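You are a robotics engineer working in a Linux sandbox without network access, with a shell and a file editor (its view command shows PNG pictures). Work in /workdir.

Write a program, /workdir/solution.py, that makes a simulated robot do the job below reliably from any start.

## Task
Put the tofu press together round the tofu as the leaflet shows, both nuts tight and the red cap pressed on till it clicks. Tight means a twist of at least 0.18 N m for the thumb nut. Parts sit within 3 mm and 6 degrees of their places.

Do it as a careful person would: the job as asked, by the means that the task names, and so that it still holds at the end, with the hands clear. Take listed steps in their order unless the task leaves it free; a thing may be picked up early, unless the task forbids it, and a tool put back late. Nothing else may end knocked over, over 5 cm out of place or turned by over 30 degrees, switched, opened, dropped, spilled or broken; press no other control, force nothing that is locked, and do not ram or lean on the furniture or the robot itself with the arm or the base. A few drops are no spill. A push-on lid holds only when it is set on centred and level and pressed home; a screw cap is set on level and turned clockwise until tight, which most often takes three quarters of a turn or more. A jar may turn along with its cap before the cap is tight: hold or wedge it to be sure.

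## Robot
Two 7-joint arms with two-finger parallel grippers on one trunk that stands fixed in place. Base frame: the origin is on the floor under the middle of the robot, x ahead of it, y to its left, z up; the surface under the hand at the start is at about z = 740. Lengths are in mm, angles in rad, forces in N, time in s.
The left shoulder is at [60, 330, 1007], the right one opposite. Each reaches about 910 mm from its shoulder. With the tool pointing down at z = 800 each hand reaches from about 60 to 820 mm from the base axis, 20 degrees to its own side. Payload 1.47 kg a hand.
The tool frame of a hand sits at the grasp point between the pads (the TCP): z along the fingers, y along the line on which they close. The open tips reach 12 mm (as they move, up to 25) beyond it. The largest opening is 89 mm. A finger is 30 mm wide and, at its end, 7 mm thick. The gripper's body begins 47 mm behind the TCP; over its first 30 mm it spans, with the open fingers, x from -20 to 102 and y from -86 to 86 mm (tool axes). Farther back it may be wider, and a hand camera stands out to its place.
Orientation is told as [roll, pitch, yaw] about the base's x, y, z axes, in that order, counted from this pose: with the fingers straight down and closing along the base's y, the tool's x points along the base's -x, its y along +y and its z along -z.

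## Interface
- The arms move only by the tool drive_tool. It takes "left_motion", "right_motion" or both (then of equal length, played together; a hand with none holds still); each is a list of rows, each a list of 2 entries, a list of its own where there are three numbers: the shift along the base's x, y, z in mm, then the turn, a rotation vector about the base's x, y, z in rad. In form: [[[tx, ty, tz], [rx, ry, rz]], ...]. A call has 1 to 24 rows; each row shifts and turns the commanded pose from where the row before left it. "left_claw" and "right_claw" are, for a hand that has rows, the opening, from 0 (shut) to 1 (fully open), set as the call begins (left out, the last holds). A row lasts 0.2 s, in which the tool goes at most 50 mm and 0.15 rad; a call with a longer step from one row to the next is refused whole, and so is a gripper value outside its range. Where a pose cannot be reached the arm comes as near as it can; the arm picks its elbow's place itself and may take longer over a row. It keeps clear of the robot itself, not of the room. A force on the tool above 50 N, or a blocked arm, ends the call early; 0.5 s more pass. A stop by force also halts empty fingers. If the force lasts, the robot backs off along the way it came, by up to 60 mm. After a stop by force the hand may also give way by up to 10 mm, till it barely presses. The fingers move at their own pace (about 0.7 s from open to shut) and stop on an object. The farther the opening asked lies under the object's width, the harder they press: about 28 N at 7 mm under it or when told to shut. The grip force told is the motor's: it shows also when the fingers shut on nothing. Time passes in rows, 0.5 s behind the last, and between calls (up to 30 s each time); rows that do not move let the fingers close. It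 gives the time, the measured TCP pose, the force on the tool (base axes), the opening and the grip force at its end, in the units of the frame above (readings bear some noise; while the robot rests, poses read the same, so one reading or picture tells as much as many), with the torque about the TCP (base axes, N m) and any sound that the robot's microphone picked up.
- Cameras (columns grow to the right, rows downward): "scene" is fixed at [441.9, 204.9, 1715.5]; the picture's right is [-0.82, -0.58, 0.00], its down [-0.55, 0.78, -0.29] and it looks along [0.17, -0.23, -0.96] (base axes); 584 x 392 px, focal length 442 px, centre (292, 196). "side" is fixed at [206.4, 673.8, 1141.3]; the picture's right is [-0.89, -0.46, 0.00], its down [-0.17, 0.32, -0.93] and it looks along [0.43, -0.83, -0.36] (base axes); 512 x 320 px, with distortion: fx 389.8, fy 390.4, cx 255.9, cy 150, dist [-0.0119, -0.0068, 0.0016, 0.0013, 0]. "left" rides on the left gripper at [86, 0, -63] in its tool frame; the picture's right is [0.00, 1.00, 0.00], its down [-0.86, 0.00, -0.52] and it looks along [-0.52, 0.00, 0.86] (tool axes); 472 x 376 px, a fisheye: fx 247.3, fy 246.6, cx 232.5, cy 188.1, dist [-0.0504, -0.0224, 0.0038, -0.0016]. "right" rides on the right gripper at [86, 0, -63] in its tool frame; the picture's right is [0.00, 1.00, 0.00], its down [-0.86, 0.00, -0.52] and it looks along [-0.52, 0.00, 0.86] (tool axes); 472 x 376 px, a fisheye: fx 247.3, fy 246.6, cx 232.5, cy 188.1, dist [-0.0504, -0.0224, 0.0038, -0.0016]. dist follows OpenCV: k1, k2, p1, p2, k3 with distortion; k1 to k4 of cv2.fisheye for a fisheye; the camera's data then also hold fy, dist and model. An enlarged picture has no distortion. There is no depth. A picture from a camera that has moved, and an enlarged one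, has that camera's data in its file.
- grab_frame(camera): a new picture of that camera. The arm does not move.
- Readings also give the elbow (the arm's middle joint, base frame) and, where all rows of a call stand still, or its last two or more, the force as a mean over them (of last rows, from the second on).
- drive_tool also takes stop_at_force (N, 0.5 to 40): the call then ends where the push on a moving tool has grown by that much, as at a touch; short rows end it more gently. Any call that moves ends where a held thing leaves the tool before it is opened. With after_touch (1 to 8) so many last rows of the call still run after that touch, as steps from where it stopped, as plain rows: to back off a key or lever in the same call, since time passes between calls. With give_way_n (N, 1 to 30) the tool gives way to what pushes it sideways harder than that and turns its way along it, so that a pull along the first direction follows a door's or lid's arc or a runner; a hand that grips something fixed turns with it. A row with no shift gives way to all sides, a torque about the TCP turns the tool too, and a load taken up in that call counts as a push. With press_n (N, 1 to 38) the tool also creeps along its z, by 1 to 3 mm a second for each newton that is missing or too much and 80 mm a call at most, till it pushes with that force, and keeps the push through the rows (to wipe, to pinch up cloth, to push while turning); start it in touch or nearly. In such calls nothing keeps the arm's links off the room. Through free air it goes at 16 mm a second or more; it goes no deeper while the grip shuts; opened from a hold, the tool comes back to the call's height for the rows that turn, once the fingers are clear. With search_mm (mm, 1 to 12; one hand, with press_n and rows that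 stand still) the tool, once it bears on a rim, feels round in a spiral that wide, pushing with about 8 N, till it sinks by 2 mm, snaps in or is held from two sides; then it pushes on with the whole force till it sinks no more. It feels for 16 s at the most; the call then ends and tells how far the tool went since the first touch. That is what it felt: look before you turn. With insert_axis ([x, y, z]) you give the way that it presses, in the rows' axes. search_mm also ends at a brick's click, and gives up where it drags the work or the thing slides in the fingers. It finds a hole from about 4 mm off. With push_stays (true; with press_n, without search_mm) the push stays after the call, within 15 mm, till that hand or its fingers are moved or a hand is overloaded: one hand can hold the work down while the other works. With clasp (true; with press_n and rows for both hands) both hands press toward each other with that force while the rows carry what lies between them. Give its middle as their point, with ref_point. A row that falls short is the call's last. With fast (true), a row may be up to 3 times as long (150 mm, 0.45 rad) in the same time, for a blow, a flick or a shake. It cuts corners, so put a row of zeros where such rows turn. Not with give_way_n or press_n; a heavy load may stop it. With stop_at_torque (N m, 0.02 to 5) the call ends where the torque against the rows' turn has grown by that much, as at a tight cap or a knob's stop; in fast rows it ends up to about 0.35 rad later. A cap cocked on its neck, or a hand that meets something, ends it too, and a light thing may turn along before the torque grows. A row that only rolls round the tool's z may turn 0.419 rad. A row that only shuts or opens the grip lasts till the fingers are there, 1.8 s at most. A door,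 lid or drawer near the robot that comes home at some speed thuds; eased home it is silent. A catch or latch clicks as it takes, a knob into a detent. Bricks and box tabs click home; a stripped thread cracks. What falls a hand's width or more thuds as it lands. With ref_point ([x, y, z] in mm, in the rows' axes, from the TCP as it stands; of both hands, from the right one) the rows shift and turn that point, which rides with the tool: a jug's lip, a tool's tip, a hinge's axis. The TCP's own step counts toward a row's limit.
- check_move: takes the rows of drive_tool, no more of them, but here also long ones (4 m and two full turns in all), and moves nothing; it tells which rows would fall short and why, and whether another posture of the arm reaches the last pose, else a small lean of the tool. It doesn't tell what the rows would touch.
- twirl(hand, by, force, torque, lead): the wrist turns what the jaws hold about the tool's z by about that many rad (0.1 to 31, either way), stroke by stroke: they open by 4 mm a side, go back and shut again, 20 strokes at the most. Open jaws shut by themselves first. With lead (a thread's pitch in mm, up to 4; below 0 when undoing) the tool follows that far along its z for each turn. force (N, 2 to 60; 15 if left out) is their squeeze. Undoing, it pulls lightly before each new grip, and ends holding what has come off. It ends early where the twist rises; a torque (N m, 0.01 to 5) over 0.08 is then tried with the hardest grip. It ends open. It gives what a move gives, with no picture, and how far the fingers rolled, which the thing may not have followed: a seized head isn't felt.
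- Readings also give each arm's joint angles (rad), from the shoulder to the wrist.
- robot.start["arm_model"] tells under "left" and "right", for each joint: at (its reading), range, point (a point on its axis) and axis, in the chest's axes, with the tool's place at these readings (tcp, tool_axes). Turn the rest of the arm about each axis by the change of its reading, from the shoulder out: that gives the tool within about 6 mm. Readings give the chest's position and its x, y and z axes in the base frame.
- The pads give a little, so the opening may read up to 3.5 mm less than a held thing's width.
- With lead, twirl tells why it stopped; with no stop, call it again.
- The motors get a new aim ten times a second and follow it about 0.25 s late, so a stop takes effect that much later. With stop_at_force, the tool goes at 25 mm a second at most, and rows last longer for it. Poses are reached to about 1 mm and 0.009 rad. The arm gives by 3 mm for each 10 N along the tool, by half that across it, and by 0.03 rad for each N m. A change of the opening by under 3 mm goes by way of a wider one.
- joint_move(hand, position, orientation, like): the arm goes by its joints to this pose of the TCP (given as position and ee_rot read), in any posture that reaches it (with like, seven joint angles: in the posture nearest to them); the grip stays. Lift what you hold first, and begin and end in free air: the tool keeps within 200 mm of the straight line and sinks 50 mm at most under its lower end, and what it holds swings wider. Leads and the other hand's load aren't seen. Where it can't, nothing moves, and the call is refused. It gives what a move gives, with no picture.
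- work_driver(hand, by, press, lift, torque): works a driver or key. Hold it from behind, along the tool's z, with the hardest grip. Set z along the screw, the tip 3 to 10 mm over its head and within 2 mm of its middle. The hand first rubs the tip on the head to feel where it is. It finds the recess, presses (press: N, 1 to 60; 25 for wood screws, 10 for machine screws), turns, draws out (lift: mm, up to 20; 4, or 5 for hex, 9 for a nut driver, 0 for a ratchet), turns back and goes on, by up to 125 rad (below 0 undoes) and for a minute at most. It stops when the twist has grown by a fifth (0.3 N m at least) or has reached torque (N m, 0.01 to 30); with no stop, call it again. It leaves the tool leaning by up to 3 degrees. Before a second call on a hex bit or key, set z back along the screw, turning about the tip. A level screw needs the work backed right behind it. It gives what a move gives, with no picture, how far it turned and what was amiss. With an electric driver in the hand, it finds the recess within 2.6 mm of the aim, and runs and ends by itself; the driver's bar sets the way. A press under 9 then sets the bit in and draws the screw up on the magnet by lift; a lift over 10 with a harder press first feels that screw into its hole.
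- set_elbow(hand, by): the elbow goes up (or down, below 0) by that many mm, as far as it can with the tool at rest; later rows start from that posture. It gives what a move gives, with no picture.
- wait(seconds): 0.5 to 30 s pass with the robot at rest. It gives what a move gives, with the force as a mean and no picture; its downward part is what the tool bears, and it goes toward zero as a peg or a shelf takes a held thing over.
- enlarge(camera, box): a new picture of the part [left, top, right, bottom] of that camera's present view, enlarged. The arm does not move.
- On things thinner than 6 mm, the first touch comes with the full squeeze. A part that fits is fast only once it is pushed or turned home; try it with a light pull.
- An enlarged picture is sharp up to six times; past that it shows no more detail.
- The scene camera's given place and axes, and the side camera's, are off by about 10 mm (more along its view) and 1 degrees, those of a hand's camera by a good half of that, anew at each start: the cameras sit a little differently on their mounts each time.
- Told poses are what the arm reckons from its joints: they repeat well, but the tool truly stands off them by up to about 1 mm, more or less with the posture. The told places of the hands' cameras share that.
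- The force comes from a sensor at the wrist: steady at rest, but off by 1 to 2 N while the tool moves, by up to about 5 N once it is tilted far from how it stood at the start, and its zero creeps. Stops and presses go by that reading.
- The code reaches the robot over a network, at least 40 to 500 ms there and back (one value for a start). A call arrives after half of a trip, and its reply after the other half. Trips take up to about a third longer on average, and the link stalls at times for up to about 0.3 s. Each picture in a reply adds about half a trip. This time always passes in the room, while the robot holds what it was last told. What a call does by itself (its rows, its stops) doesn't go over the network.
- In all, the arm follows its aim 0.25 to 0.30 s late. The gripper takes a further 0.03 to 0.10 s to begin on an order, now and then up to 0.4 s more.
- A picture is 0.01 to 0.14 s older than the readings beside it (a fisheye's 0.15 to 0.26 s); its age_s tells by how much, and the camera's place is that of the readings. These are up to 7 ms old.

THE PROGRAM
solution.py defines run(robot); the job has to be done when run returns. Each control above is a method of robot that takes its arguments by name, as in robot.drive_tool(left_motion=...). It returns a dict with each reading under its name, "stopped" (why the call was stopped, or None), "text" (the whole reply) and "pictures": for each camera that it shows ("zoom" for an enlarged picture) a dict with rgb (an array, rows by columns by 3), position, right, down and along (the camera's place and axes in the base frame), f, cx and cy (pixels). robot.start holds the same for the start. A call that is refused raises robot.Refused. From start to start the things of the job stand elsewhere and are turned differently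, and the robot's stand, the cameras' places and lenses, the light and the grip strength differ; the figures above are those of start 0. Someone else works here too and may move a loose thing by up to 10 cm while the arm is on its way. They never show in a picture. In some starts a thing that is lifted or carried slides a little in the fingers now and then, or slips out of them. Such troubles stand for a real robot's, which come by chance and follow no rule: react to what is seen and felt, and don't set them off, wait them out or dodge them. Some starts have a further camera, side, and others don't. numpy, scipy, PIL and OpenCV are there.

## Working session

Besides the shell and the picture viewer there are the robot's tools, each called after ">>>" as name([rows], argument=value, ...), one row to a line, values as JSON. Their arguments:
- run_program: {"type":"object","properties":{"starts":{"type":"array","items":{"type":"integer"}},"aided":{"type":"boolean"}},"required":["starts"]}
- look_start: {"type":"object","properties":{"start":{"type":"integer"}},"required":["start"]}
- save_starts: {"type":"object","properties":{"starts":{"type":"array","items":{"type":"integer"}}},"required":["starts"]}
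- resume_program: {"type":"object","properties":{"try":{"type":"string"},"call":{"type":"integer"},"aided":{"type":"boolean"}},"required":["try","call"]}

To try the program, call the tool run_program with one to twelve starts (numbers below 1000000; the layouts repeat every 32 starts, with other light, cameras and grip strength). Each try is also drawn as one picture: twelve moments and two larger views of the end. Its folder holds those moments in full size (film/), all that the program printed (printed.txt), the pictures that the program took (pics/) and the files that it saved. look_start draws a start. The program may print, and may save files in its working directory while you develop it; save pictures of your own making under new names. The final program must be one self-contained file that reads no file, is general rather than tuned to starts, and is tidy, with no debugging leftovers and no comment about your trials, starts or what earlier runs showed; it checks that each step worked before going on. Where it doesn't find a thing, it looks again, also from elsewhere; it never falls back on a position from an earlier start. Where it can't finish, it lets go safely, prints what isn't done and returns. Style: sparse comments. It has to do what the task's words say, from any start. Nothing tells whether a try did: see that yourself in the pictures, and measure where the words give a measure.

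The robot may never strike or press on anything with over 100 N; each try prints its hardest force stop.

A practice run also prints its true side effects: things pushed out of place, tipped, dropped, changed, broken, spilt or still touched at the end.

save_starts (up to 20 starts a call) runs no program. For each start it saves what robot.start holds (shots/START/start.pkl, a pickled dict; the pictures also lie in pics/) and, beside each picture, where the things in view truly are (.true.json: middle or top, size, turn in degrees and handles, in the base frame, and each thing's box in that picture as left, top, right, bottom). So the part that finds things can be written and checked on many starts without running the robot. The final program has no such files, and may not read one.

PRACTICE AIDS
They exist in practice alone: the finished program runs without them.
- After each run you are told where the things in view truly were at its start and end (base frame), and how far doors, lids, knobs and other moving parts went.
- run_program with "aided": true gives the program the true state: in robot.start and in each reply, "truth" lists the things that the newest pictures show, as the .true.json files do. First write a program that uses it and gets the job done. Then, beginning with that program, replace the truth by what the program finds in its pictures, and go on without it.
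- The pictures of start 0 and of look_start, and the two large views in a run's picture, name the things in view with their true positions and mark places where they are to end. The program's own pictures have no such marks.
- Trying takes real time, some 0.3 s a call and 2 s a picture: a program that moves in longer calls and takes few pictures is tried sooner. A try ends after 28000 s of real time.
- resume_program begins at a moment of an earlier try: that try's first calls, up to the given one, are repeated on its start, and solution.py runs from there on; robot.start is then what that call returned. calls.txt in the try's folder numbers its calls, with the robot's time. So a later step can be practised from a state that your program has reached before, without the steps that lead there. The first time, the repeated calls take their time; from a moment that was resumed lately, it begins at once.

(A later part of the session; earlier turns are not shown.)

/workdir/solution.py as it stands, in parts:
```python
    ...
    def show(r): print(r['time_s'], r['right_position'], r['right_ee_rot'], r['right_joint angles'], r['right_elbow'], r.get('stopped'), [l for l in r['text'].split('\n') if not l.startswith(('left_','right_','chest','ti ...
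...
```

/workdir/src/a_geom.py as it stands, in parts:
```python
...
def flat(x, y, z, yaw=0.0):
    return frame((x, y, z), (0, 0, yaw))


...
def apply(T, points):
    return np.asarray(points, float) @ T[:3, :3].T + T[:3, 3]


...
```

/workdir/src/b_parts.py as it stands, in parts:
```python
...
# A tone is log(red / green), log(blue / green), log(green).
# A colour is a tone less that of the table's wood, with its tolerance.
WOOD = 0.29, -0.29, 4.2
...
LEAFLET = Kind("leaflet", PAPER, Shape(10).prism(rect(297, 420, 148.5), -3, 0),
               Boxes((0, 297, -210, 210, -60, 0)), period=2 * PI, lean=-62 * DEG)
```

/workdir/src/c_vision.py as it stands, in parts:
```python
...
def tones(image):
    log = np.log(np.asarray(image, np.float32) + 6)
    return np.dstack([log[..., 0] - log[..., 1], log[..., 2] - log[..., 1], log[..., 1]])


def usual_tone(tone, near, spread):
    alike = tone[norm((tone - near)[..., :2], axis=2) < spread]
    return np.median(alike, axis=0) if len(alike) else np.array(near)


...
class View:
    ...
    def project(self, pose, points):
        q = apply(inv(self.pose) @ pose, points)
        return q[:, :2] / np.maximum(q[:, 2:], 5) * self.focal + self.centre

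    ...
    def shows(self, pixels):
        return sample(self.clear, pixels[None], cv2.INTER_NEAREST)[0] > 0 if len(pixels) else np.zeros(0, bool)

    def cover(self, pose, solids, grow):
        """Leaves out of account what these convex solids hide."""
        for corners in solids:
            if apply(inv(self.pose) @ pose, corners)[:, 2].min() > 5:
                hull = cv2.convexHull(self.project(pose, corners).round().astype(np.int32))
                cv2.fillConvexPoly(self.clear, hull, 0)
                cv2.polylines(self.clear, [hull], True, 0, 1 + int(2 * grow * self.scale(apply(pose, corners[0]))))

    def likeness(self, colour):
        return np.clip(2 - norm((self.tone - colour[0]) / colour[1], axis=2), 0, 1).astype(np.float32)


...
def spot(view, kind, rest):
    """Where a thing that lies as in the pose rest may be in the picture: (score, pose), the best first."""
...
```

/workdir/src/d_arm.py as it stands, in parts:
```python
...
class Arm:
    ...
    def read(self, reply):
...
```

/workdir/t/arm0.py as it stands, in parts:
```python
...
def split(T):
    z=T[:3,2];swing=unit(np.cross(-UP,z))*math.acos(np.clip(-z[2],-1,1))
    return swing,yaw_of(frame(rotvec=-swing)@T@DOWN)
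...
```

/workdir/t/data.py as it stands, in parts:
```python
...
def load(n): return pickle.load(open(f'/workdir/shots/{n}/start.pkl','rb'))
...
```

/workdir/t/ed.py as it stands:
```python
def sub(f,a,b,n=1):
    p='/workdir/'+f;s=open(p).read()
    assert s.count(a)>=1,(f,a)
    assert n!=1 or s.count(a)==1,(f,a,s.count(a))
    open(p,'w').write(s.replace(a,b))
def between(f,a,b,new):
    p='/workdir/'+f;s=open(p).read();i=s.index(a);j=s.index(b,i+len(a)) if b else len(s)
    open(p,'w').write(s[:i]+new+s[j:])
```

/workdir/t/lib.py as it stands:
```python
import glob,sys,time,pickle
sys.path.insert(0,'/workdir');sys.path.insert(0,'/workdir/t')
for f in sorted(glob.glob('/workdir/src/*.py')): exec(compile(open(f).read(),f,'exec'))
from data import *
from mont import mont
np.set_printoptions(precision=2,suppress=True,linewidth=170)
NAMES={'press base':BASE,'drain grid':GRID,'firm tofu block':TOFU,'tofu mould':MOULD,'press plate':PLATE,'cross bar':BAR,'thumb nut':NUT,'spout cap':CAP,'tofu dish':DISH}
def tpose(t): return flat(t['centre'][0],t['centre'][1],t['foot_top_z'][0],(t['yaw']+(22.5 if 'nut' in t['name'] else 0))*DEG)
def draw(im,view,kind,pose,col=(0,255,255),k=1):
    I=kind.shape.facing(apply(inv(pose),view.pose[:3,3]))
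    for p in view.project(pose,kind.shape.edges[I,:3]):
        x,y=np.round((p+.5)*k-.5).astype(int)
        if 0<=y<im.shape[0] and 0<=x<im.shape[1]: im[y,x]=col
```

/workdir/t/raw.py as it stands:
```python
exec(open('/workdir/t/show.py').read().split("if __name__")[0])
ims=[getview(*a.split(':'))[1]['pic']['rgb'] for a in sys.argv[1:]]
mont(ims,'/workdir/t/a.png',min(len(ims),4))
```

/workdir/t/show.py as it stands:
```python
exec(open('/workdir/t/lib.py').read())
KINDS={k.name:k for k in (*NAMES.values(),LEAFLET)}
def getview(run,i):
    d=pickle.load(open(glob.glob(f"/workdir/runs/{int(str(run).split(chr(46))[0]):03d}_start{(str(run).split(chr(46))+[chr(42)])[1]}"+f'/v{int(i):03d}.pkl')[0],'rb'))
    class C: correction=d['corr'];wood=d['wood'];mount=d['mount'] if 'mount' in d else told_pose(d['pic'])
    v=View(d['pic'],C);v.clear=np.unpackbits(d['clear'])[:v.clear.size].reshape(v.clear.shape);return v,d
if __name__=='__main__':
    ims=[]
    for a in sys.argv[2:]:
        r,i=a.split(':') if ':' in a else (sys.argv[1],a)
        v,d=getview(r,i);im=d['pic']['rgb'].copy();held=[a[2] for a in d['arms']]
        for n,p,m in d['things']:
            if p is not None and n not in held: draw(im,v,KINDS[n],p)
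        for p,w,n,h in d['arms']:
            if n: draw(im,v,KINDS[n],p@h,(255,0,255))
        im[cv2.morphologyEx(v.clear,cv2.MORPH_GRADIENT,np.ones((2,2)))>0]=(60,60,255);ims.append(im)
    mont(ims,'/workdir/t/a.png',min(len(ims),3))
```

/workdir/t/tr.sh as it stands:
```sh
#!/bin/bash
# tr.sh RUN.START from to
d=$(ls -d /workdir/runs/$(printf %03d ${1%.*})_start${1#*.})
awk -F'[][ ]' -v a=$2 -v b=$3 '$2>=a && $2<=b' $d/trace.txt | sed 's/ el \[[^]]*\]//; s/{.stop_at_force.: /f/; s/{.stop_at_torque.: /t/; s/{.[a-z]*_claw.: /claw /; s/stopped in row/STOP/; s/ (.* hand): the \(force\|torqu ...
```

```bash
cd /workdir && t/tr.sh 18.15 216 235; grep -n "look" runs/018_start15/trace.txt | awk -F'[][ ]' '$2>=224 && $2<=232'; head -30 runs/018_start4/trace.txt | grep -v "  \. " | cut -c1-150;  t/tr.sh 18.4 20 40 | grep -v "  \. "
```

```text
[216 407s] == mount bar real 682 cpu 66
[216 407s] -- take bar real 682 cpu 66
[217 413s]   . r 15 [-204.3 -314.7   79.5]  [299.8, -399.7, 1006.4] F [-0.2, 0.0, -0.4] M 0.0 w 72.4 0.1 j7 2.396 
[218 414s]   . r joint_move [0. 0. 0.]  [300.2, -399.5, 1006.6] F [-0.3, 0.2, -0.1] M 0.0 w 72.4 0.0 j7 2.189 
[219 414s] chose left tilt 40 cost 3.20 open 60 relay
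[220 420s]   . l 24 [ 535.3 -325.5 -160.8]  [834.9, 74.5, 845.6] F [0.0, 0.3, 0.5] M -0.01 w 56.3 0.1 j7 -1.698 
[221 421s]   . l 1 [0. 0. 0.]  [835.0, 74.6, 846.1] F [0.1, 0.5, 0.2] M -0.03 w 56.3 0.0 j7 -1.698 
[222 423s]   . l 1 [0. 0. 0.] claw 60.4} [835.0, 74.6, 846.0] F [0.0, 0.5, 0.0] M -0.01 w 60.5 0.1 j7 -1.698 
[223 423s]    fit bar 1.00 [849.8  63.  739.9] 82.4 [-0.  0.] d [-0.1  3.3 -0.1] err [-0.2  2.  -0.1] 0.4 tilt 0/0
[224 423s] chose left tilt 40 cost 3.20 open 60 relay
[225 425s]   . l 4 [ -0.4   3.  -53.1]  [834.9, 77.9, 792.5] F [0.0, 0.5, 0.3] M -0.02 w 60.5 0.1 j7 -1.765 
[226 427s]   . l 2 [-0.1 -0.2 -1.8]  [834.8, 77.7, 791.8] F [0.0, 0.4, 0.2] M -0.01 w 60.5 0.1 j7 -1.766 
[227 427s]    fit bar 1.00 [849.9  62.9 739.9] 82.4 [-0.  0.] d [ 0.1 -0.  -0. ] err [-0.1  1.9 -0.1] 0.4 tilt 0/0
[228 429s]   . l 7 [  7.2 -11.1 -15.5] f4} [841.5, 66.7, 775.0] F [0.1, 0.4, 0.2] M -0.03 w 60.5 0.0 j7 -1.702 
[229 431s]   . l 1 [0. 0. 0.] claw 19.0} [842.0, 66.4, 777.5] F [-1.6, 0.8, 3.3] M -0.01 w 27.5 27.6 j7 -1.703 
[230 433s]   . l 6 [ 0.  0. 25.] f8} [841.7, 66.6, 800.7] F [0.1, 0.4, -0.5] M -0.02 w 27.5 27.5 j7 -1.693 
[231 433s]    moved cross bar [849.  60. 771.] 95.0 0
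[231 433s]    fit bar 0.24 [849.7  63.1 763.7] 106.1 [-0.3  0.6] d [-0.1 -0.1  0.6] err [0.6 3.2 0.7] 11.1 tilt 1/0
[231 433s]    fit bar 0.34 [852.9  63.2 764.6] 99.4 [-5.3 -0.5] d [ 3.1 -0.   1.5] err [3.1 3.1 1.6] 4.4 tilt 5/0
[231 433s] !! SETBACK the bar has shifted in the fingers
[231 433s] -- clear_hands real 718 cpu 67
[232 435s]   . l 5 [ 0.  0. 20.] f8} [841.7, 66.6, 820.8] F [0.0, 0.5, -0.3] M -0.02 w 27.5 27.4 j7 -1.677 
[233 435s]    moved cross bar [849.  60. 791.] 95.0 0
[233 435s] -- lay_down left real 724 cpu 68
[235 440s]   . l 11 [-189.8  -63.2  -25.2]  [651.8, 3.3, 795.9] F [0.3, 0.3, 0.0] M -0.03 w 27.5 27.2 j7 -2.225 
375:[227 427s] look left v081
380:[231 433s] look left v082
[0 0s] -- clear_hands real 0 cpu 1
[4 10s] -- search base real 14 cpu 1
[5 10s] look scene v001
[5 10s]    fit leaflet 0.61 [846.2 -50.2 740. ] 1.6 [-50.6  -1.3] d [  2. -10.   0.] 
[6 10s] look scene v002
[6 10s]    fit base 0.92 [687.2 -37.7 746.7] -11.5 [0.6 0.8] d [-0.5  2.4  6.7] err [-21.1 -14.7   7.2] -0.5 tilt 1/0
[6 10s]    fit base 0.92 [687.1 -37.7 746.8] -11.5 [0.6 0.9] d [-0.   0.   0.1] err [-21.1 -14.7   7.3] -0.5 tilt 1/0
[6 10s]    fit base 0.57 [687.  -37.5 747.2] 168.4 [0.9 0.7] d [-0.2  0.2  0.5] err [-20.9 -14.7   7.7] 179.4 tilt 1/0
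[6 10s] -- calibrate right real 19 cpu 2
[8 18s] look right v003
[8 18s]    fit base 0.89 [711.4 -20.1 738.4] -10.6 [-0.1 -0.4] d [ 1.2  0.9 -1.6] err [ 2.3  1.5 -1.1] 0.4 tilt 0/0
[8 18s]    fit base 0.88 [711.4 -20.1 738.3] -10.6 [-0.2 -0.4] d [ 0.  0. -0.] err [ 2.3  1.5 -1.2] 0.4 tilt 0/0
[8 18s]    fit base 0.62 [711.5 -20.1 738.3] 169.3 [-0.2 -0.6] d [ 0.   0.  -0.1] err [ 2.2  1.2 -1.2] -179.7 tilt 1/0
[10 23s] look right v004
[10 23s]    fit base 0.91 [709.6 -23.1 738.2] -10.7 [-0.1 -0.1] d [ 4.1  0.8 -1.8] err [ 0.4 -1.2 -1.3] 0.3 tilt 0/0
[10 23s]    fit base 0.92 [709.6 -23.2 738.2] -10.7 [-0.1 -0.1] d [-0. -0. -0.] err [ 0.4 -1.2 -1.3] 0.3 tilt 0/0
[10 23s]    fit base 0.62 [709.4 -23.1 738.4] 169.3 [-0.2 -0.4] d [-0.1  0.   0.1] err [ 0.2 -1.6 -1.1] -179.7 tilt 0/0
[12 28s] look right v005
[12 28s]    fit base 0.90 [706.1 -22.7 738.2] -10.7 [-0.3  0.2] d [-0.7 -0.1 -1.8] err [-3.3 -0.5 -1.3] 0.3 tilt 0/0
[12 28s]    fit base 0.90 [706.1 -22.7 738.2] -10.7 [-0.3  0.2] d [0. 0. 0.] err [-3.3 -0.5 -1.3] 0.3 tilt 0/0
[12 28s]    fit base 0.55 [705.7 -22.7 737.9] 169.4 [-0.3  0.9] d [-0.3  0.  -0.3] err [-3.6  0.4 -1.6] -179.6 tilt 1/0
[14 33s] look right v006
[20 46s]    fit base 0.91 [687.1 -37.7 746.8] -11.5 [0.6 0.8] d [-0.5  2.2  6.8] err [-21.1 -14.7   7.3] -0.5 tilt 1/0
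[22 46s]    fit cap 0.93 [ 570.2 -307.1  737. ] -5.4 [-0.  0.] d [ 0.4 -0.9 -3. ] err [ 1.2 -1.1 -3. ] 2.4 tilt 0/0
[23 46s]    fit grid 0.98 [379.6 212.9 746.3] 42.1 [-0.  -0.1] d [-0.8 -0.5  6.3] err [-3.4  0.9  6.3] 0.1 tilt 0/0
[24 46s]    fit tofu 1.00 [655.  256.9 749.5] 91.1 [ 0.4 -0.1] d [-3.8 -0.7  5.5] err [-3.8  1.8  5.5] 0.1 tilt 0/0
[25 46s]    fit mould 0.98 [ 385.2 -159.3  744.1] 7.1 [-0.  -0.1] d [-1.6  0.9  4.1] err [-0.8  0.6  4.1] 0.1 tilt 0/0
[26 46s]    fit plate 0.96 [ 670.  -324.2  738. ] 114.2 [ 0.4 -0.8] d [ 1.1  0.  -2. ] err [ 1.1 -0.4 -2. ] 0.2 tilt 1/0
[27 46s]    fit nut 1.00 [758.  177.2 745.4] 18.9 [ 0. -0.] d [-2.9  0.5  5.4] err [-3.   3.2  5.4] 0.4 tilt 0/0
[28 46s]    fit nut 0.98 [ 802.3 -203.   742.6] -10.3 [-0.2 -0.1] d [-2.8  2.   2.6] err [-0.7  2.9  2.6] 1.2 tilt 0/0
[28 46s] == mount cap real 97 cpu 11
[28 46s] -- draw_base real 102 cpu 13
[28 46s] -- calibrate left real 103 cpu 14
[30 61s]    fit base 0.63 [704.2 -27.  741.8] 168.8 [0.2 0.2] d [5.5 0.1 1.8] err [-4.5 -4.8  2.3] 179.8 tilt 0/0
[30 61s]    fit base 0.62 [704.2 -27.  742. ] 168.8 [0.3 0.4] d [-0.  -0.1  0.2] err [-4.4 -4.6  2.5] 179.8 tilt 0/0
[30 61s]    fit base 0.94 [704.2 -27.  741.8] -11.2 [0.2 0. ] d [ 0.  0. -0.] err [-4.5 -4.9  2.3] -0.2 tilt 0/0
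[32 66s]    fit base 0.59 [717.7 -23.5 734.7] 168.8 [-0.1 -0.3] d [ 7.2  2.2 -5.3] err [ 8.6 -1.9 -4.8] 179.8 tilt 0/0
[32 66s]    fit base 0.59 [717.8 -23.5 734.6] 168.7 [-0.2 -0.4] d [ 0.1  0.  -0.1] err [ 8.6 -2.  -4.9] 179.7 tilt 0/0
[32 66s]    fit base 0.93 [712.  -27.1 741.4] -11.3 [0. 0.] d [-5.7 -3.6  6.8] err [ 3.  -5.1  1.9] -0.3 tilt 0/0
[34 71s]    fit base 0.56 [715.9 -20.6 742. ] 168.7 [0.1 1.3] d [15.5 -4.4  2. ] err [7.  2.8 2.5] 179.7 tilt 1/0
[34 71s]    fit base 0.60 [703.7  -9.7 718.8] 168.9 [0.1 0.8] d [-12.2  11.  -23.3] err [ -5.2  13.2 -20.7] 179.9 tilt 1/0
[34 71s]    fit base 0.88 [715.1 -20.3 741.7] -11.3 [-0.4  0.2] d [-0.8  0.3 -0.3] err [5.6 1.9 2.2] -0.3 tilt 0/0
[36 76s]    fit base 0.94 [710.6 -14.6 741.2] -11.3 [ 0.  -0.1] d [4.2 0.6 1.2] err [1.6 7.2 1.7] -0.3 tilt 0/0
[38 80s]    fit base 0.93 [703.2 -16.5 741.2] -11.2 [-0.1 -0.3] d [-0.4 -2.4  1.2] err [-5.9  5.1  1.7] -0.2 tilt 0/0
```

```bash
cd /workdir && cat > t/col.py <<'E'
exec(open('/workdir/t/show.py').read().split("if __name__")[0])
# median tone of each thing's top face against truth, over all views of a run
import collections
res=collections.defaultdict(list)
for d in sorted(glob.glob('/workdir/runs/%s_*'%sys.argv[1])):
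    run=sys.argv[1]+'.'+d.split('start')[1]
    n=len(glob.glob(d+'/v*.pkl'))
    for i in range(1,min(n,110)+1):
        v,D=getview(run,i)
        if D['cam']=='scene' and not D['cams'][0][1]: continue
        for t in D['truth']:
            k=NAMES.get(t['name'])
            if not k or t['tilt']>3 or k.name not in sys.argv[2:]: continue
            if t['foot_top_z'][0]>750: continue
            P=tpose(t);m=np.zeros(v.clear.shape,np.uint8)
            if apply(inv(v.pose)@P,k.shape.corners[0])[:,2].min()<20: continue
            cv2.fillConvexPoly(m,cv2.convexHull(v.project(P,k.shape.corners[0]).round().astype(np.int32)),1)
            full=cv2.contourArea(cv2.convexHull(v.project(P,k.shape.corners[0]).astype(np.float32)))
            if (m*v.clear).sum()<.7*full: continue
            m=cv2.erode(m,np.ones((5,5)))*v.clear
            if m.sum()<20: continue
            res[k.name,run,D['cam']].append(np.r_[np.median(v.tone[m>0],0),v.likeness(k.colour)[m>0].mean()])
for key in sorted(res):
    a=np.array(res[key]);print(*key,len(a),np.median(a,0),'min',a.min(0),'max',a.max(0))
E
python3 t/col.py 018 bar
```

```text
bar 018.1 left 5 [-0.06 -0.15  0.56  0.62] min [-0.07 -0.16  0.5   0.55] max [-0.05 -0.14  0.6   0.68]
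bar 018.1 right 2 [-0.06 -0.17  0.63  0.69] min [-0.06 -0.17  0.62  0.59] max [-0.06 -0.16  0.64  0.78]
bar 018.1 scene 9 [-0.05 -0.18  0.6   0.79] min [-0.05 -0.19  0.51  0.77] max [-0.04 -0.18  0.66  0.83]
bar 018.10 left 7 [-0.05 -0.17  0.34  0.74] min [-0.07 -0.19  0.09  0.61] max [-0.05 -0.16  0.62  0.85]
bar 018.10 right 6 [-0.07 -0.15  0.43  0.51] min [-0.1  -0.16  0.19  0.17] max [-0.06 -0.07  0.64  0.64]
bar 018.10 scene 15 [-0.07 -0.19  0.63  0.73] min [-0.07 -0.19  0.39  0.7 ] max [-0.05 -0.18  0.69  0.8 ]
bar 018.11 left 6 [-0.05 -0.18  0.44  0.83] min [-0.05 -0.19  0.18  0.68] max [-0.04 -0.17  0.54  0.86]
bar 018.11 right 11 [-0.05 -0.18  0.6   0.82] min [-0.06 -0.19  0.36  0.49] max [-0.04 -0.15  0.86  0.88]
bar 018.11 scene 9 [-0.05 -0.19  0.62  0.8 ] min [-0.06 -0.19  0.51  0.4 ] max [-0.03 -0.14  0.71  0.87]
bar 018.12 left 7 [-0.05 -0.17  0.42  0.74] min [-0.08 -0.18  0.13  0.43] max [-0.05 -0.13  0.69  0.88]
bar 018.12 right 7 [-0.05 -0.18  0.45  0.82] min [-0.07 -0.18  0.24  0.36] max [-0.05 -0.16  0.87  0.9 ]
bar 018.12 scene 8 [-0.06 -0.19  0.65  0.73] min [-0.06 -0.19  0.62  0.71] max [-0.06 -0.18  0.69  0.76]
bar 018.13 left 2 [-0.05 -0.18  0.22  0.75] min [-0.05 -0.18  0.03  0.59] max [-0.05 -0.18  0.41  0.9 ]
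bar 018.13 right 15 [-0.05 -0.17  0.59  0.78] min [-0.07 -0.19  0.31  0.37] max [-0.05 -0.11  0.84  0.85]
bar 018.13 scene 8 [-0.04 -0.18  0.65  0.79] min [-0.05 -0.19  0.58  0.58] max [-0.03 -0.17  0.7   0.8 ]
bar 018.14 left 2 [-0.07 -0.13  0.51  0.44] min [-0.07 -0.13  0.51  0.38] max [-0.07 -0.12  0.52  0.5 ]
bar 018.14 right 3 [-0.07 -0.13  0.68  0.44] min [-0.09 -0.15  0.67  0.33] max [-0.07 -0.13  0.75  0.5 ]
bar 018.14 scene 13 [-0.05 -0.21  0.54  0.87] min [-0.05 -0.22  0.44  0.83] max [-0.03 -0.21  0.64  0.9 ]
bar 018.15 left 2 [-0.06 -0.15  0.51  0.69] min [-0.06 -0.16  0.48  0.69] max [-0.06 -0.15  0.54  0.69]
bar 018.15 right 5 [-0.06 -0.16  0.61  0.62] min [-0.08 -0.18  0.5   0.48] max [-0.05 -0.15  0.81  0.8 ]
bar 018.15 scene 18 [-0.06 -0.18  0.67  0.69] min [-0.07 -0.19  0.6   0.61] max [-0.06 -0.16  0.74  0.76]
bar 018.2 left 11 [-0.05 -0.17  0.47  0.78] min [-0.07 -0.18  0.37  0.45] max [-0.04 -0.13  0.63  0.79]
bar 018.2 right 6 [-0.06 -0.18  0.6   0.75] min [-0.92 -0.26  0.29  0.  ] max [-0.05 -0.17  0.72  0.81]
bar 018.2 scene 8 [-0.06 -0.19  0.63  0.85] min [-0.06 -0.19 -0.11  0.34] max [-0.02 -0.09  0.68  0.88]
bar 018.3 right 11 [-0.05 -0.19  0.65  0.78] min [-0.07 -0.2   0.21  0.5 ] max [-0.04 -0.14  0.76  0.87]
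bar 018.3 scene 14 [-0.05 -0.19  0.62  0.8 ] min [-0.06 -0.19  0.21  0.75] max [-0.04 -0.18  0.64  0.82]
bar 018.4 left 35 [-0.08 -0.1   0.59  0.1 ] min [-0.12 -0.17  0.2   0.02] max [-0.05 -0.02  0.81  0.73]
bar 018.4 right 3 [-0.06 -0.17  0.66  0.67] min [-0.11 -0.17  0.65  0.06] max [-0.06 -0.04  0.67  0.68]
bar 018.4 scene 13 [-0.07 -0.15  0.66  0.52] min [-0.08 -0.15  0.46  0.46] max [-0.06 -0.14  0.73  0.61]
bar 018.8 right 5 [-0.07 -0.17  0.62  0.64] min [-0.08 -0.17  0.35  0.5 ] max [-0.06 -0.15  0.67  0.72]
bar 018.8 scene 12 [-0.07 -0.18  0.61  0.71] min [-0.07 -0.19  0.43  0.68] max [-0.05 -0.18  0.65  0.78]
bar 018.9 left 5 [-0.06 -0.17  0.33  0.55] min [-0.08 -0.17  0.06  0.33] max [-0.04 -0.12  0.48  0.82]
bar 018.9 right 3 [-0.05 -0.17  0.2   0.66] min [-0.05 -0.18  0.06  0.56] max [-0.04 -0.17  0.41  0.75]
bar 018.9 scene 10 [-0.07 -0.19  0.65  0.7 ] min [-0.07 -0.19  0.29  0.67] max [-0.05 -0.18  0.68  0.81]
```

```bash
cd /workdir && cat > t/col2.py <<'E'
exec(open('/workdir/t/show.py').read().split("if __name__")[0])
import collections
for d in sorted(glob.glob('/workdir/runs/018_*')):
    run='18.'+d.split('start')[1];res=collections.defaultdict(list);w={}
    for i in range(1,min(len(glob.glob(d+'/v*.pkl')),80)+1):
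        v,D=getview(run,i);t=tones(v.image);w[D['cam']]=D['wood']
        res[D['cam']].append(usual_tone(t,D['wood'],0.15))
    for c in sorted(res):
        a=np.array(res[c]);print(run,c,'start',w[c],'views',np.median(a,0),a.std(0))
E
python3 t/col2.py; python3 t/col.py 018 tofu grid plate mould nut cap dish > t/col.out; python3 - <<'E'
import re,numpy as np,collections
np.set_printoptions(precision=2,suppress=True)
r=collections.defaultdict(list)
for l in open('/workdir/t/col.out'):
    a=[np.array(x.split(),float) for x in re.findall(r'\[([^\]]*)\]',l)];r[l.split()[0]].append(a[0])
for k,v in r.items():
    v=np.array(v);print(k,np.median(v,0),v.min(0),v.max(0))
E
python3 t/raw.py 18.4:1 18.4:3 18.4:19 18.4:20 18.4:90 18.4:91 18.4:92 18.4:93
```

```text
18.1 left start [ 0.36 -0.32  4.11] views [ 0.35 -0.31  4.08] [0.01 0.01 0.08]
18.1 right start [ 0.36 -0.31  4.14] views [ 0.35 -0.31  4.1 ] [0.01 0.02 0.09]
18.1 scene start [ 0.32 -0.28  4.16] views [ 0.32 -0.29  4.22] [0.01 0.01 0.04]
18.10 left start [ 0.33 -0.33  4.36] views [ 0.31 -0.31  4.28] [0.01 0.02 0.09]
18.10 right start [ 0.31 -0.34  4.16] views [ 0.3  -0.32  4.21] [0.01 0.02 0.11]
18.10 scene start [ 0.31 -0.32  4.28] views [ 0.31 -0.32  4.33] [0.01 0.02 0.06]
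18.11 left start [ 0.34 -0.35  4.26] views [ 0.33 -0.35  4.16] [0.01 0.01 0.07]
18.11 right start [ 0.25 -0.3   4.08] views [ 0.25 -0.3   4.06] [0.01 0.01 0.11]
18.11 scene start [ 0.3  -0.33  4.2 ] views [ 0.3  -0.32  4.24] [0.01 0.02 0.04]
18.12 left start [ 0.28 -0.31  4.13] views [ 0.27 -0.29  4.12] [0.01 0.02 0.08]
18.12 right start [ 0.29 -0.31  4.2 ] views [ 0.28 -0.29  4.12] [0.01 0.01 0.19]
18.12 scene start [ 0.29 -0.32  4.14] views [ 0.28 -0.31  4.22] [0.01 0.02 0.06]
18.13 left start [ 0.32 -0.33  4.03] views [ 0.29 -0.28  4.05] [0.02 0.02 0.08]
18.13 right start [ 0.28 -0.32  4.11] views [ 0.27 -0.31  3.96] [0.02 0.02 0.1 ]
18.13 scene start [ 0.27 -0.31  4.03] views [ 0.27 -0.32  4.08] [0.01 0.01 0.06]
18.14 left start [ 0.34 -0.37  4.56] views [ 0.31 -0.34  4.43] [0.01 0.02 0.07]
18.14 right start [ 0.33 -0.37  4.29] views [ 0.33 -0.36  4.22] [0.01 0.01 0.08]
18.14 scene start [ 0.3  -0.32  4.3 ] views [ 0.31 -0.33  4.33] [0.01 0.02 0.06]
18.15 left start [ 0.3  -0.31  4.13] views [ 0.28 -0.29  4.16] [0.01 0.02 0.06]
18.15 right start [ 0.31 -0.31  4.16] views [ 0.3  -0.29  4.12] [0.01 0.02 0.12]
18.15 scene start [ 0.34 -0.32  4.06] views [ 0.34 -0.32  4.14] [0.01 0.02 0.08]
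18.2 left start [ 0.32 -0.29  4.38] views [ 0.29 -0.26  4.15] [0.01 0.02 0.14]
18.2 right start [ 0.27 -0.27  4.41] views [ 0.26 -0.26  4.27] [0.01 0.02 0.09]
18.2 scene start [ 0.2  -0.24  4.04] views [ 0.2  -0.24  4.27] [0.01 0.02 0.05]
18.3 left start [ 0.3  -0.3   4.17] views [ 0.29 -0.28  4.02] [0.02 0.03 0.1 ]
18.3 right start [ 0.3  -0.29  3.81] views [ 0.3  -0.3   3.96] [0.01 0.02 0.12]
18.3 scene start [ 0.29 -0.3   4.16] views [ 0.29 -0.3   4.19] [0.   0.01 0.04]
18.4 left start [ 0.28 -0.32  4.08] views [ 0.26 -0.3   4.07] [0.01 0.02 0.1 ]
18.4 right start [ 0.3  -0.3   4.08] views [ 0.29 -0.28  4.09] [0.02 0.03 0.09]
18.4 scene start [ 0.35 -0.34  4.04] views [ 0.35 -0.34  4.1 ] [0.01 0.02 0.05]
18.8 left start [ 0.29 -0.25  4.22] views [ 0.27 -0.21  4.26] [0.01 0.02 0.1 ]
18.8 right start [ 0.32 -0.28  4.36] views [ 0.32 -0.28  4.35] [0.01 0.02 0.11]
18.8 scene start [ 0.28 -0.24  4.28] views [ 0.27 -0.23  4.39] [0.01 0.02 0.04]
18.9 left start [ 0.31 -0.25  4.33] views [ 0.29 -0.24  4.31] [0.01 0.02 0.1 ]
18.9 right start [ 0.31 -0.25  4.25] views [ 0.31 -0.26  4.25] [0.01 0.02 0.08]
18.9 scene start [ 0.28 -0.23  4.2 ] views [ 0.29 -0.24  4.26] [0.01 0.01 0.03]
cap [ 0.7   0.04 -0.18  0.97] [ 0.49 -0.02 -0.72  0.58] [0.72 0.1  0.11 1.  ]
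dish [-0.48  0.61  0.13  0.95] [-0.54  0.21  0.03  0.26] [-0.26  0.66  0.27  1.  ]
grid [-0.79 -0.17  0.53  0.95] [-0.85 -0.22  0.34  0.66] [-0.64 -0.06  0.77  1.  ]
mould [ 0.07 -0.76 -0.12  0.52] [-0.01 -1.13 -0.75  0.18] [0.17 0.03 0.51 0.98]
nut [-0.3   0.28 -0.36  0.77] [-0.32  0.22 -0.9   0.23] [-0.2   0.3   0.16  1.  ]
plate [-0.86 -0.22  0.41  0.95] [-0.9  -1.09  0.    0.16] [ 0.07 -0.04  0.56  1.  ]
tofu [-0.25  0.14  0.93  0.9 ] [-0.26  0.06 -0.06  0.21] [-0.19  0.16  1.12  1.  ]
```

View /workdir/t/a.png

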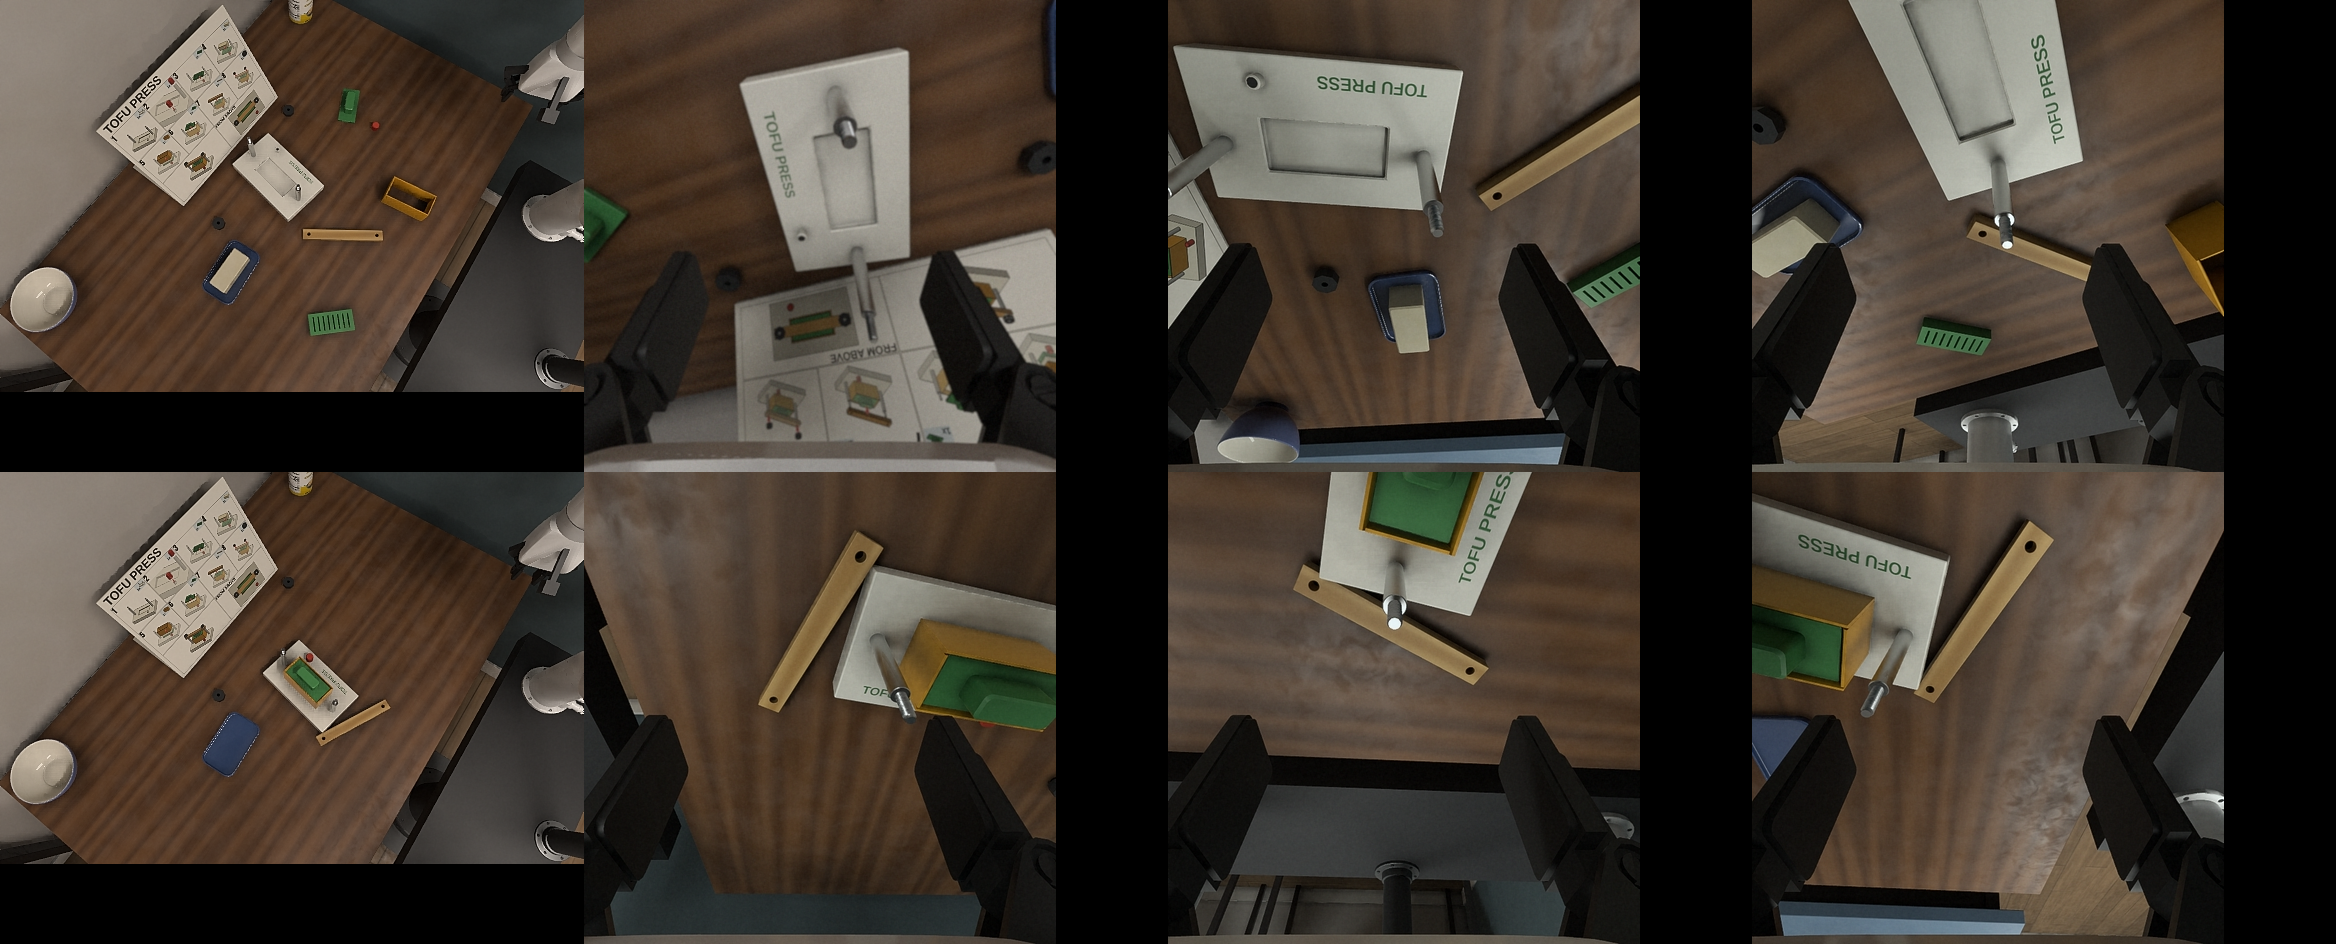

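```bash
cd /workdir && cat > t/col3.py <<'E'
exec(open('/workdir/t/show.py').read().split("if __name__")[0])
import collections
from multiprocessing import Pool
def work(d):
    rng=np.random.default_rng(0);res=collections.defaultdict(list)
    run=str(int(d.split('/')[-1][:3]))+'.'+d.split('start')[1]
    for i in range(1,min(len(glob.glob(d+'/v*.pkl')),110)+1):
        v,D=getview(run,i)
        if not D['cams'][['scene','left','right'].index(D['cam'])][1]: continue
        things=[(KINDS[n],p) for n,p,m in D['things'] if p is not None and n not in [a[2] for a in D['arms']]]
        def hull(k,P):
            m=np.zeros(v.clear.shape,np.uint8)
            for c in k.shape.corners:
                if apply(inv(v.pose)@P,c)[:,2].min()>20: cv2.fillConvexPoly(m,cv2.convexHull(v.project(P,c).round().astype(np.int32)),1)
            return m
        things+=[(KINDS[a[2]],a[0]@a[3]) for a in D['arms'] if a[2]]
        ms=[hull(*t) for t in things];big=[cv2.dilate(m,np.ones((9,9))) for m in ms];tot=sum(big)
        for (k,P),m in zip(things,ms):
            if not any(NAMES.get(t['name']) is k and norm(P[:2,3]-t['centre'][:2])<3.5 for t in D['truth']): continue
            e=(cv2.erode(m,np.ones((5,5)))*v.clear*(tot==1))>0
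            if e.sum()>20: res[k.name].append(rng.choice(v.tone[e],40))
        tab=np.zeros(v.clear.shape,np.uint8)
        g=np.mgrid[280:900:10,-450:450:10].reshape(2,-1).T;g=np.c_[g,np.full(len(g),740)];g=g[apply(inv(v.pose),g)[:,2]>30]
        px=v.project(np.eye(4),g);px=px[v.shows(px)].round().astype(int)
        for t in D['truth']:
            if t['name'] in NAMES: tot=tot+cv2.dilate(hull(NAMES[t['name']],tpose(t)),np.ones((15,15)))
        px=px[tot[px[:,1],px[:,0]]==0]
        if len(px): res['wood'].append(rng.choice(v.tone[px[:,1],px[:,0]],60))
    return {k:np.vstack(a) for k,a in res.items()}
if __name__=='__main__':
    R=Pool(6).map(work,sorted(sum((glob.glob(f'/workdir/runs/{a}_*') for a in sys.argv[1:]),[])))
    S={k:np.vstack([r[k] for r in R if k in r]) for k in set().union(*R)}
    pickle.dump(S,open('/workdir/t/tones.pkl','wb'))
    for k,a in S.items(): print(k,len(a),np.percentile(a,[5,25,50,75,95],axis=0).T.round(2).tolist())
E
nproc; python3 t/col3.py 018 | sed 's/0000000[0-9]*//g; s/\(\.[0-9][0-9]\)9999[0-9]*/\1/g' | cut -c1-260; python3 -c "import matplotlib; print(matplotlib.__version__)"
```

```text
2
dish 7080 [[-0.56, -0.52, -0.47, -0.4, -0.21], [0.2, 0.53, 0.6, 0.65, 0.67], [-0.83, -0.04, 0.1, 0.22, 0.5]]
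base 28080 [[-0.3, -0.28, -0.28, -0.26, -0.2], [0.14, 0.21, 0.23, 0.24, 0.26], [0.04, 0.62, 0.95, 1.09, 1.21]]
plate 8440 [[-0.93, -0.87, -0.83, -0.75, -0.53], [-0.37, -0.25, -0.22, -0.17, 0.04], [-0.38, 0.13, 0.43, 0.59, 0.83]]
mould 8560 [[-0.21, 0.01, 0.06, 0.1, 0.24], [-1.29, -1.05, -0.71, -0.18, 0.2], [-1.22, -0.42, 0.01, 0.38, 0.72]]
wood 57900 [[-0.17, -0.06, -0.01, 0.01, 0.04], [-0.07, -0.02, 0.02, 0.09, 0.2], [-0.32, -0.07, 0.06, 0.21, 0.58]]
tofu 4680 [[-0.26, -0.25, -0.25, -0.24, -0.19], [0.08, 0.12, 0.14, 0.15, 0.17], [0.08, 0.57, 0.9, 1.02, 1.12]]
nut 21720 [[-0.33, -0.31, -0.29, -0.26, -0.14], [0.16, 0.25, 0.28, 0.29, 0.31], [-1.21, -0.67, -0.4, -0.25, 0.18]]
cap 2080 [[0.38, 0.65, 0.71, 0.76, 0.85], [-0.03, 0.02, 0.06, 0.09, 0.2], [-1.44, -0.88, -0.46, -0.07, 0.17]]
grid 2920 [[-0.94, -0.84, -0.8, -0.72, -0.58], [-0.36, -0.22, -0.19, -0.13, 0.0], [-0.52, 0.23, 0.49, 0.62, 0.87]]
bar 14480 [[-0.11, -0.08, -0.06, -0.04, -0.01], [-0.25, -0.2, -0.17, -0.13, -0.07], [-0.25, 0.36, 0.59, 0.69, 0.86]]Traceback (most recent call last):
  File "<string>", line 1, in <module>
    import matplotlib; print(matplotlib.__version__)
    ^^^^^^^^^^^^^^^^^
ModuleNotFoundError: No module named 'matplotlib'
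```

```bash
cd /workdir && cat > t/colplot.py <<'E'
import pickle,numpy as np,cv2
S=pickle.load(open('t/tones.pkl','rb'))
col=dict(wood=(120,70,40),base=(170,170,170),nut=(0,0,0),mould=(255,150,0),bar=(255,0,255),tofu=(0,200,200),grid=(0,200,0),plate=(0,120,0),cap=(255,0,0),dish=(0,0,255))
im=np.full((600,1300,3),255,np.uint8)
for k,c in col.items():
    a=S[k][np.random.default_rng(0).permutation(len(S[k]))[:6000]]
    for x,y in (((a[:,0]+1.1)*300,(0.8-a[:,1])*270),(650+(a[:,1]+1.4)*290,(1.4-a[:,2])*200)):
        im[np.clip(y,0,599).astype(int),np.clip(x,0,1299).astype(int)]=c
for t in np.arange(-1.4,1.41,.2):
    for p in (((t+1.1)*300,590),(0,(0.8-t)*270),(650+(t+1.4)*290,590),(620,(1.4-t)*200)):
        if (p[1]!=590 or abs(t)<1.01): cv2.putText(im,f'{t:.1f}',(int(p[0]),int(p[1])),0,.35,(0,0,0))
cv2.imwrite('t/a.png',im[...,::-1])
E
python3 t/colplot.py
```

```text
(no output)
```

View /workdir/t/a.png

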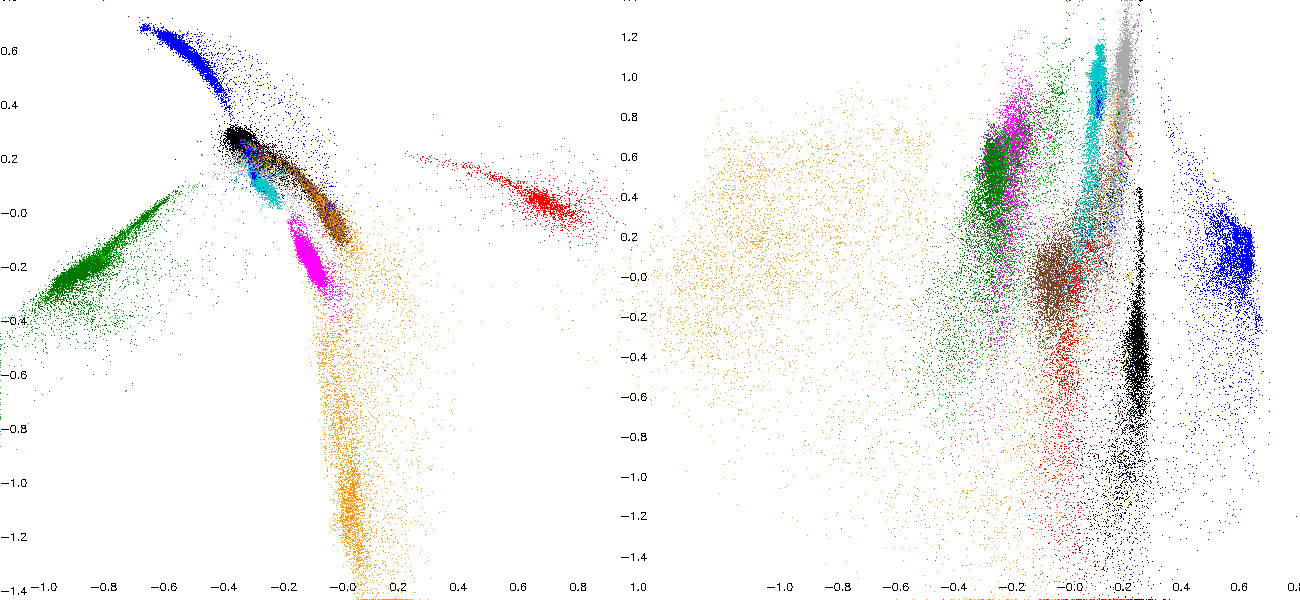

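```bash
cd /workdir && cat > t/spot_eval.py <<'E'
exec(open('/workdir/t/show.py').read().split("if __name__")[0])
# how well the colour matching ranks the true place, in scene pictures and hand pictures
import collections
from multiprocessing import Pool
def work(d):
    run=str(int(d.split('/')[-1][:3]))+'.'+d.split('start')[1];out=[];sc=0
    for i in range(1,40):
        v,D=getview(run,i)
        if D['cam']=='scene':
            if not D['cams'][0][1] or v.focal>700 or sc>1: continue
            sc+=1
            if sc==1: continue
        elif not D['cams'][['scene','left','right'].index(D['cam'])][1] and i%2: continue
        if D['things'][0][1] is not None: v.cover(D['things'][0][1],LEAFLET.shape.corners,2)
        for t in D['truth']:
            k=NAMES.get(t['name'])
            if not k or t['tilt']>3 or t['foot_top_z'][0]>750: continue
            P=tpose(t)
            if apply(inv(v.pose)@P,k.body.points)[:,2].min()<20 or v.shows(v.project(P,k.body.points)).mean()<.95: continue
            if D['cam']!='scene' and norm((v.pose-P)[:3,3])>400: continue
            f=spot(v,k,flat(0,0,TABLE));same=[u['centre'][:2] for u in D['truth'] if u['name'] in NAMES and NAMES[u['name']].colour is k.colour]
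            good=max([s for s,p in f if norm((p-P)[:2,3])<22],default=0);bad=max([s for s,p in f if min(norm(p[:2,3]-c) for c in same)>45],default=0)
            out.append((k.name,D['cam']=='scene',good,bad,f'{run}:{i}'))
    return out
if __name__=='__main__':
    R=sum(Pool(2).map(work,sorted(sum((glob.glob(f'/workdir/runs/{a}_*') for a in sys.argv[1:]),[]))),[])
    for key in sorted({r[:2] for r in R}):
        a=[r for r in R if r[:2]==key];g=np.array([r[2] for r in a]);b=np.array([r[3] for r in a])
        print(*key,len(a),'true',np.percentile(g,[0,10,50]),'false',np.percentile(b,[50,90,100]),[r[4] for r in a if r[2]<.45][:5])
E
time python3 t/spot_eval.py 018
python3 - <<'E'
exec(open('t/ed.py').read())
between('src/b_parts.py','# A colour is a tone less','POSTS =','''# A colour is a range of tones, from in shade to in glare, less the tone of the table's wood; and a tolerance.
WOOD = 0.29, -0.29, 4.2
WHITE = (-0.27, 0.22, 0.6), (-0.28, 0.24, 1.15), (0.055, 0.05, 0.3)
CREAM = (-0.22, 0.09, 0.35), (-0.25, 0.14, 1.0), (0.045, 0.04, 0.35)
PAPER = (-0.28, 0.21, 0.95), (-0.28, 0.21, 1.05), (0.09, 0.10, 0.28)
GREEN = (-0.95, -0.35, -0.1), (-0.52, 0.02, 0.6), (0.10, 0.12, 1.0)
ORANGE = (0.12, -1.3, -0.3), (0.05, -0.6, 0.0), (0.13, 0.13, 1.0)
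TAN = (-0.02, -0.28, 0.15), (-0.12, -0.04, 0.7), (0.038, 0.045, 0.55)
GREY = (-0.29, 0.26, -1.0), (-0.29, 0.28, -0.3), (0.075, 0.08, 0.35)
RED = (0.8, 0.02, -0.7), (0.3, 0.16, 0.2), (0.11, 0.12, 1.1)
BLUE = (-0.55, 0.66, -0.1), (-0.37, 0.47, 0.3), (0.10, 0.08, 0.8)

''')
sub('src/c_vision.py','''        return np.clip(2 - norm((self.tone - colour[0]) / colour[1], axis=2), 0, 1).astype(np.float32)
''','''        shade, glare, tolerance = np.array(colour, np.float32)
        tone, span = (self.tone - shade) / tolerance, (glare - shade) / tolerance
        nearest = np.clip(tone @ span / (span @ span), 0, 1)[..., None] * span
        return np.clip(2 - norm(tone - nearest, axis=2), 0, 1)
''')
E
python3 t/spot_eval.py 018
```

```text
bar False 2 true [0.   0.06 0.31] false [0. 0. 0.] ['18.4:24']
bar True 9 true [0.27 0.45 0.54] false [0. 0. 0.] ['18.4:28']
base False 22 true [0.54 0.62 0.83] false [0.   0.36 0.38] []
base True 10 true [0.92 0.93 0.95] false [0.41 0.43 0.43] []
cap False 29 true [0.75 0.83 0.91] false [0. 0. 0.] []
dish False 1 true [0.76 0.76 0.76] false [0. 0. 0.] []
dish True 5 true [0.73 0.79 0.88] false [0. 0. 0.] []
grid False 25 true [0.59 0.65 0.87] false [0. 0. 0.] []
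grid True 12 true [0.88 0.89 0.9 ] false [0. 0. 0.] []
mould False 1 true [0.85 0.85 0.85] false [0. 0. 0.] []
mould True 6 true [0.53 0.63 0.78] false [0. 0. 0.] []
nut False 22 true [0.   0.   0.56] false [0.   0.35 0.37] ['18.1:4', '18.1:22', '18.11:6', '18.12:4', '18.12:6']
nut True 19 true [0.54 0.6  0.7 ] false [0.36 0.41 0.44] []
plate False 2 true [0.64 0.65 0.68] false [0.14 0.25 0.28] []
plate True 7 true [0.88 0.88 0.89] false [0. 0. 0.] []
tofu False 14 true [0.55 0.88 0.93] false [0.   0.   0.23] []
tofu True 12 true [0.7  0.78 0.88] false [0.13 0.32 0.33] []
bar False 2 true [0.63 0.65 0.74] false [0. 0. 0.] []
bar True 9 true [0.87 0.88 0.91] false [0. 0. 0.] []
base False 22 true [0.54 0.62 0.82] false [0.   0.38 0.4 ] []
base True 10 true [0.92 0.93 0.95] false [0.42 0.45 0.46] []
cap False 29 true [0.85 0.87 0.9 ] false [0. 0. 0.] []
dish False 1 true [0.73 0.73 0.73] false [0. 0. 0.] []
dish True 5 true [0.74 0.81 0.91] false [0.28 0.35 0.36] []
grid False 25 true [0.87 0.87 0.91] false [0. 0. 0.] []
grid True 12 true [0.88 0.88 0.9 ] false [0. 0. 0.] []
mould False 1 true [0.87 0.87 0.87] false [0. 0. 0.] []
mould True 6 true [0.69 0.7  0.81] false [0. 0. 0.] []
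nut False 22 true [0.   0.04 0.69] false [0.   0.34 0.4 ] ['18.1:22', '18.11:6', '18.12:6', '18.12:23', '18.12:24']
nut True 19 true [0.47 0.56 0.66] false [0.37 0.4  0.41] []
plate False 2 true [0.85 0.86 0.9 ] false [0.15 0.26 0.29] []
plate True 7 true [0.86 0.86 0.89] false [0. 0. 0.] []
tofu False 14 true [0.8  0.94 0.95] false [0. 0. 0.] []
tofu True 12 true [0.84 0.87 0.9 ] false [0.27 0.37 0.41] []
real	0m12.460s
user	0m22.958s
sys	0m0.580s
```

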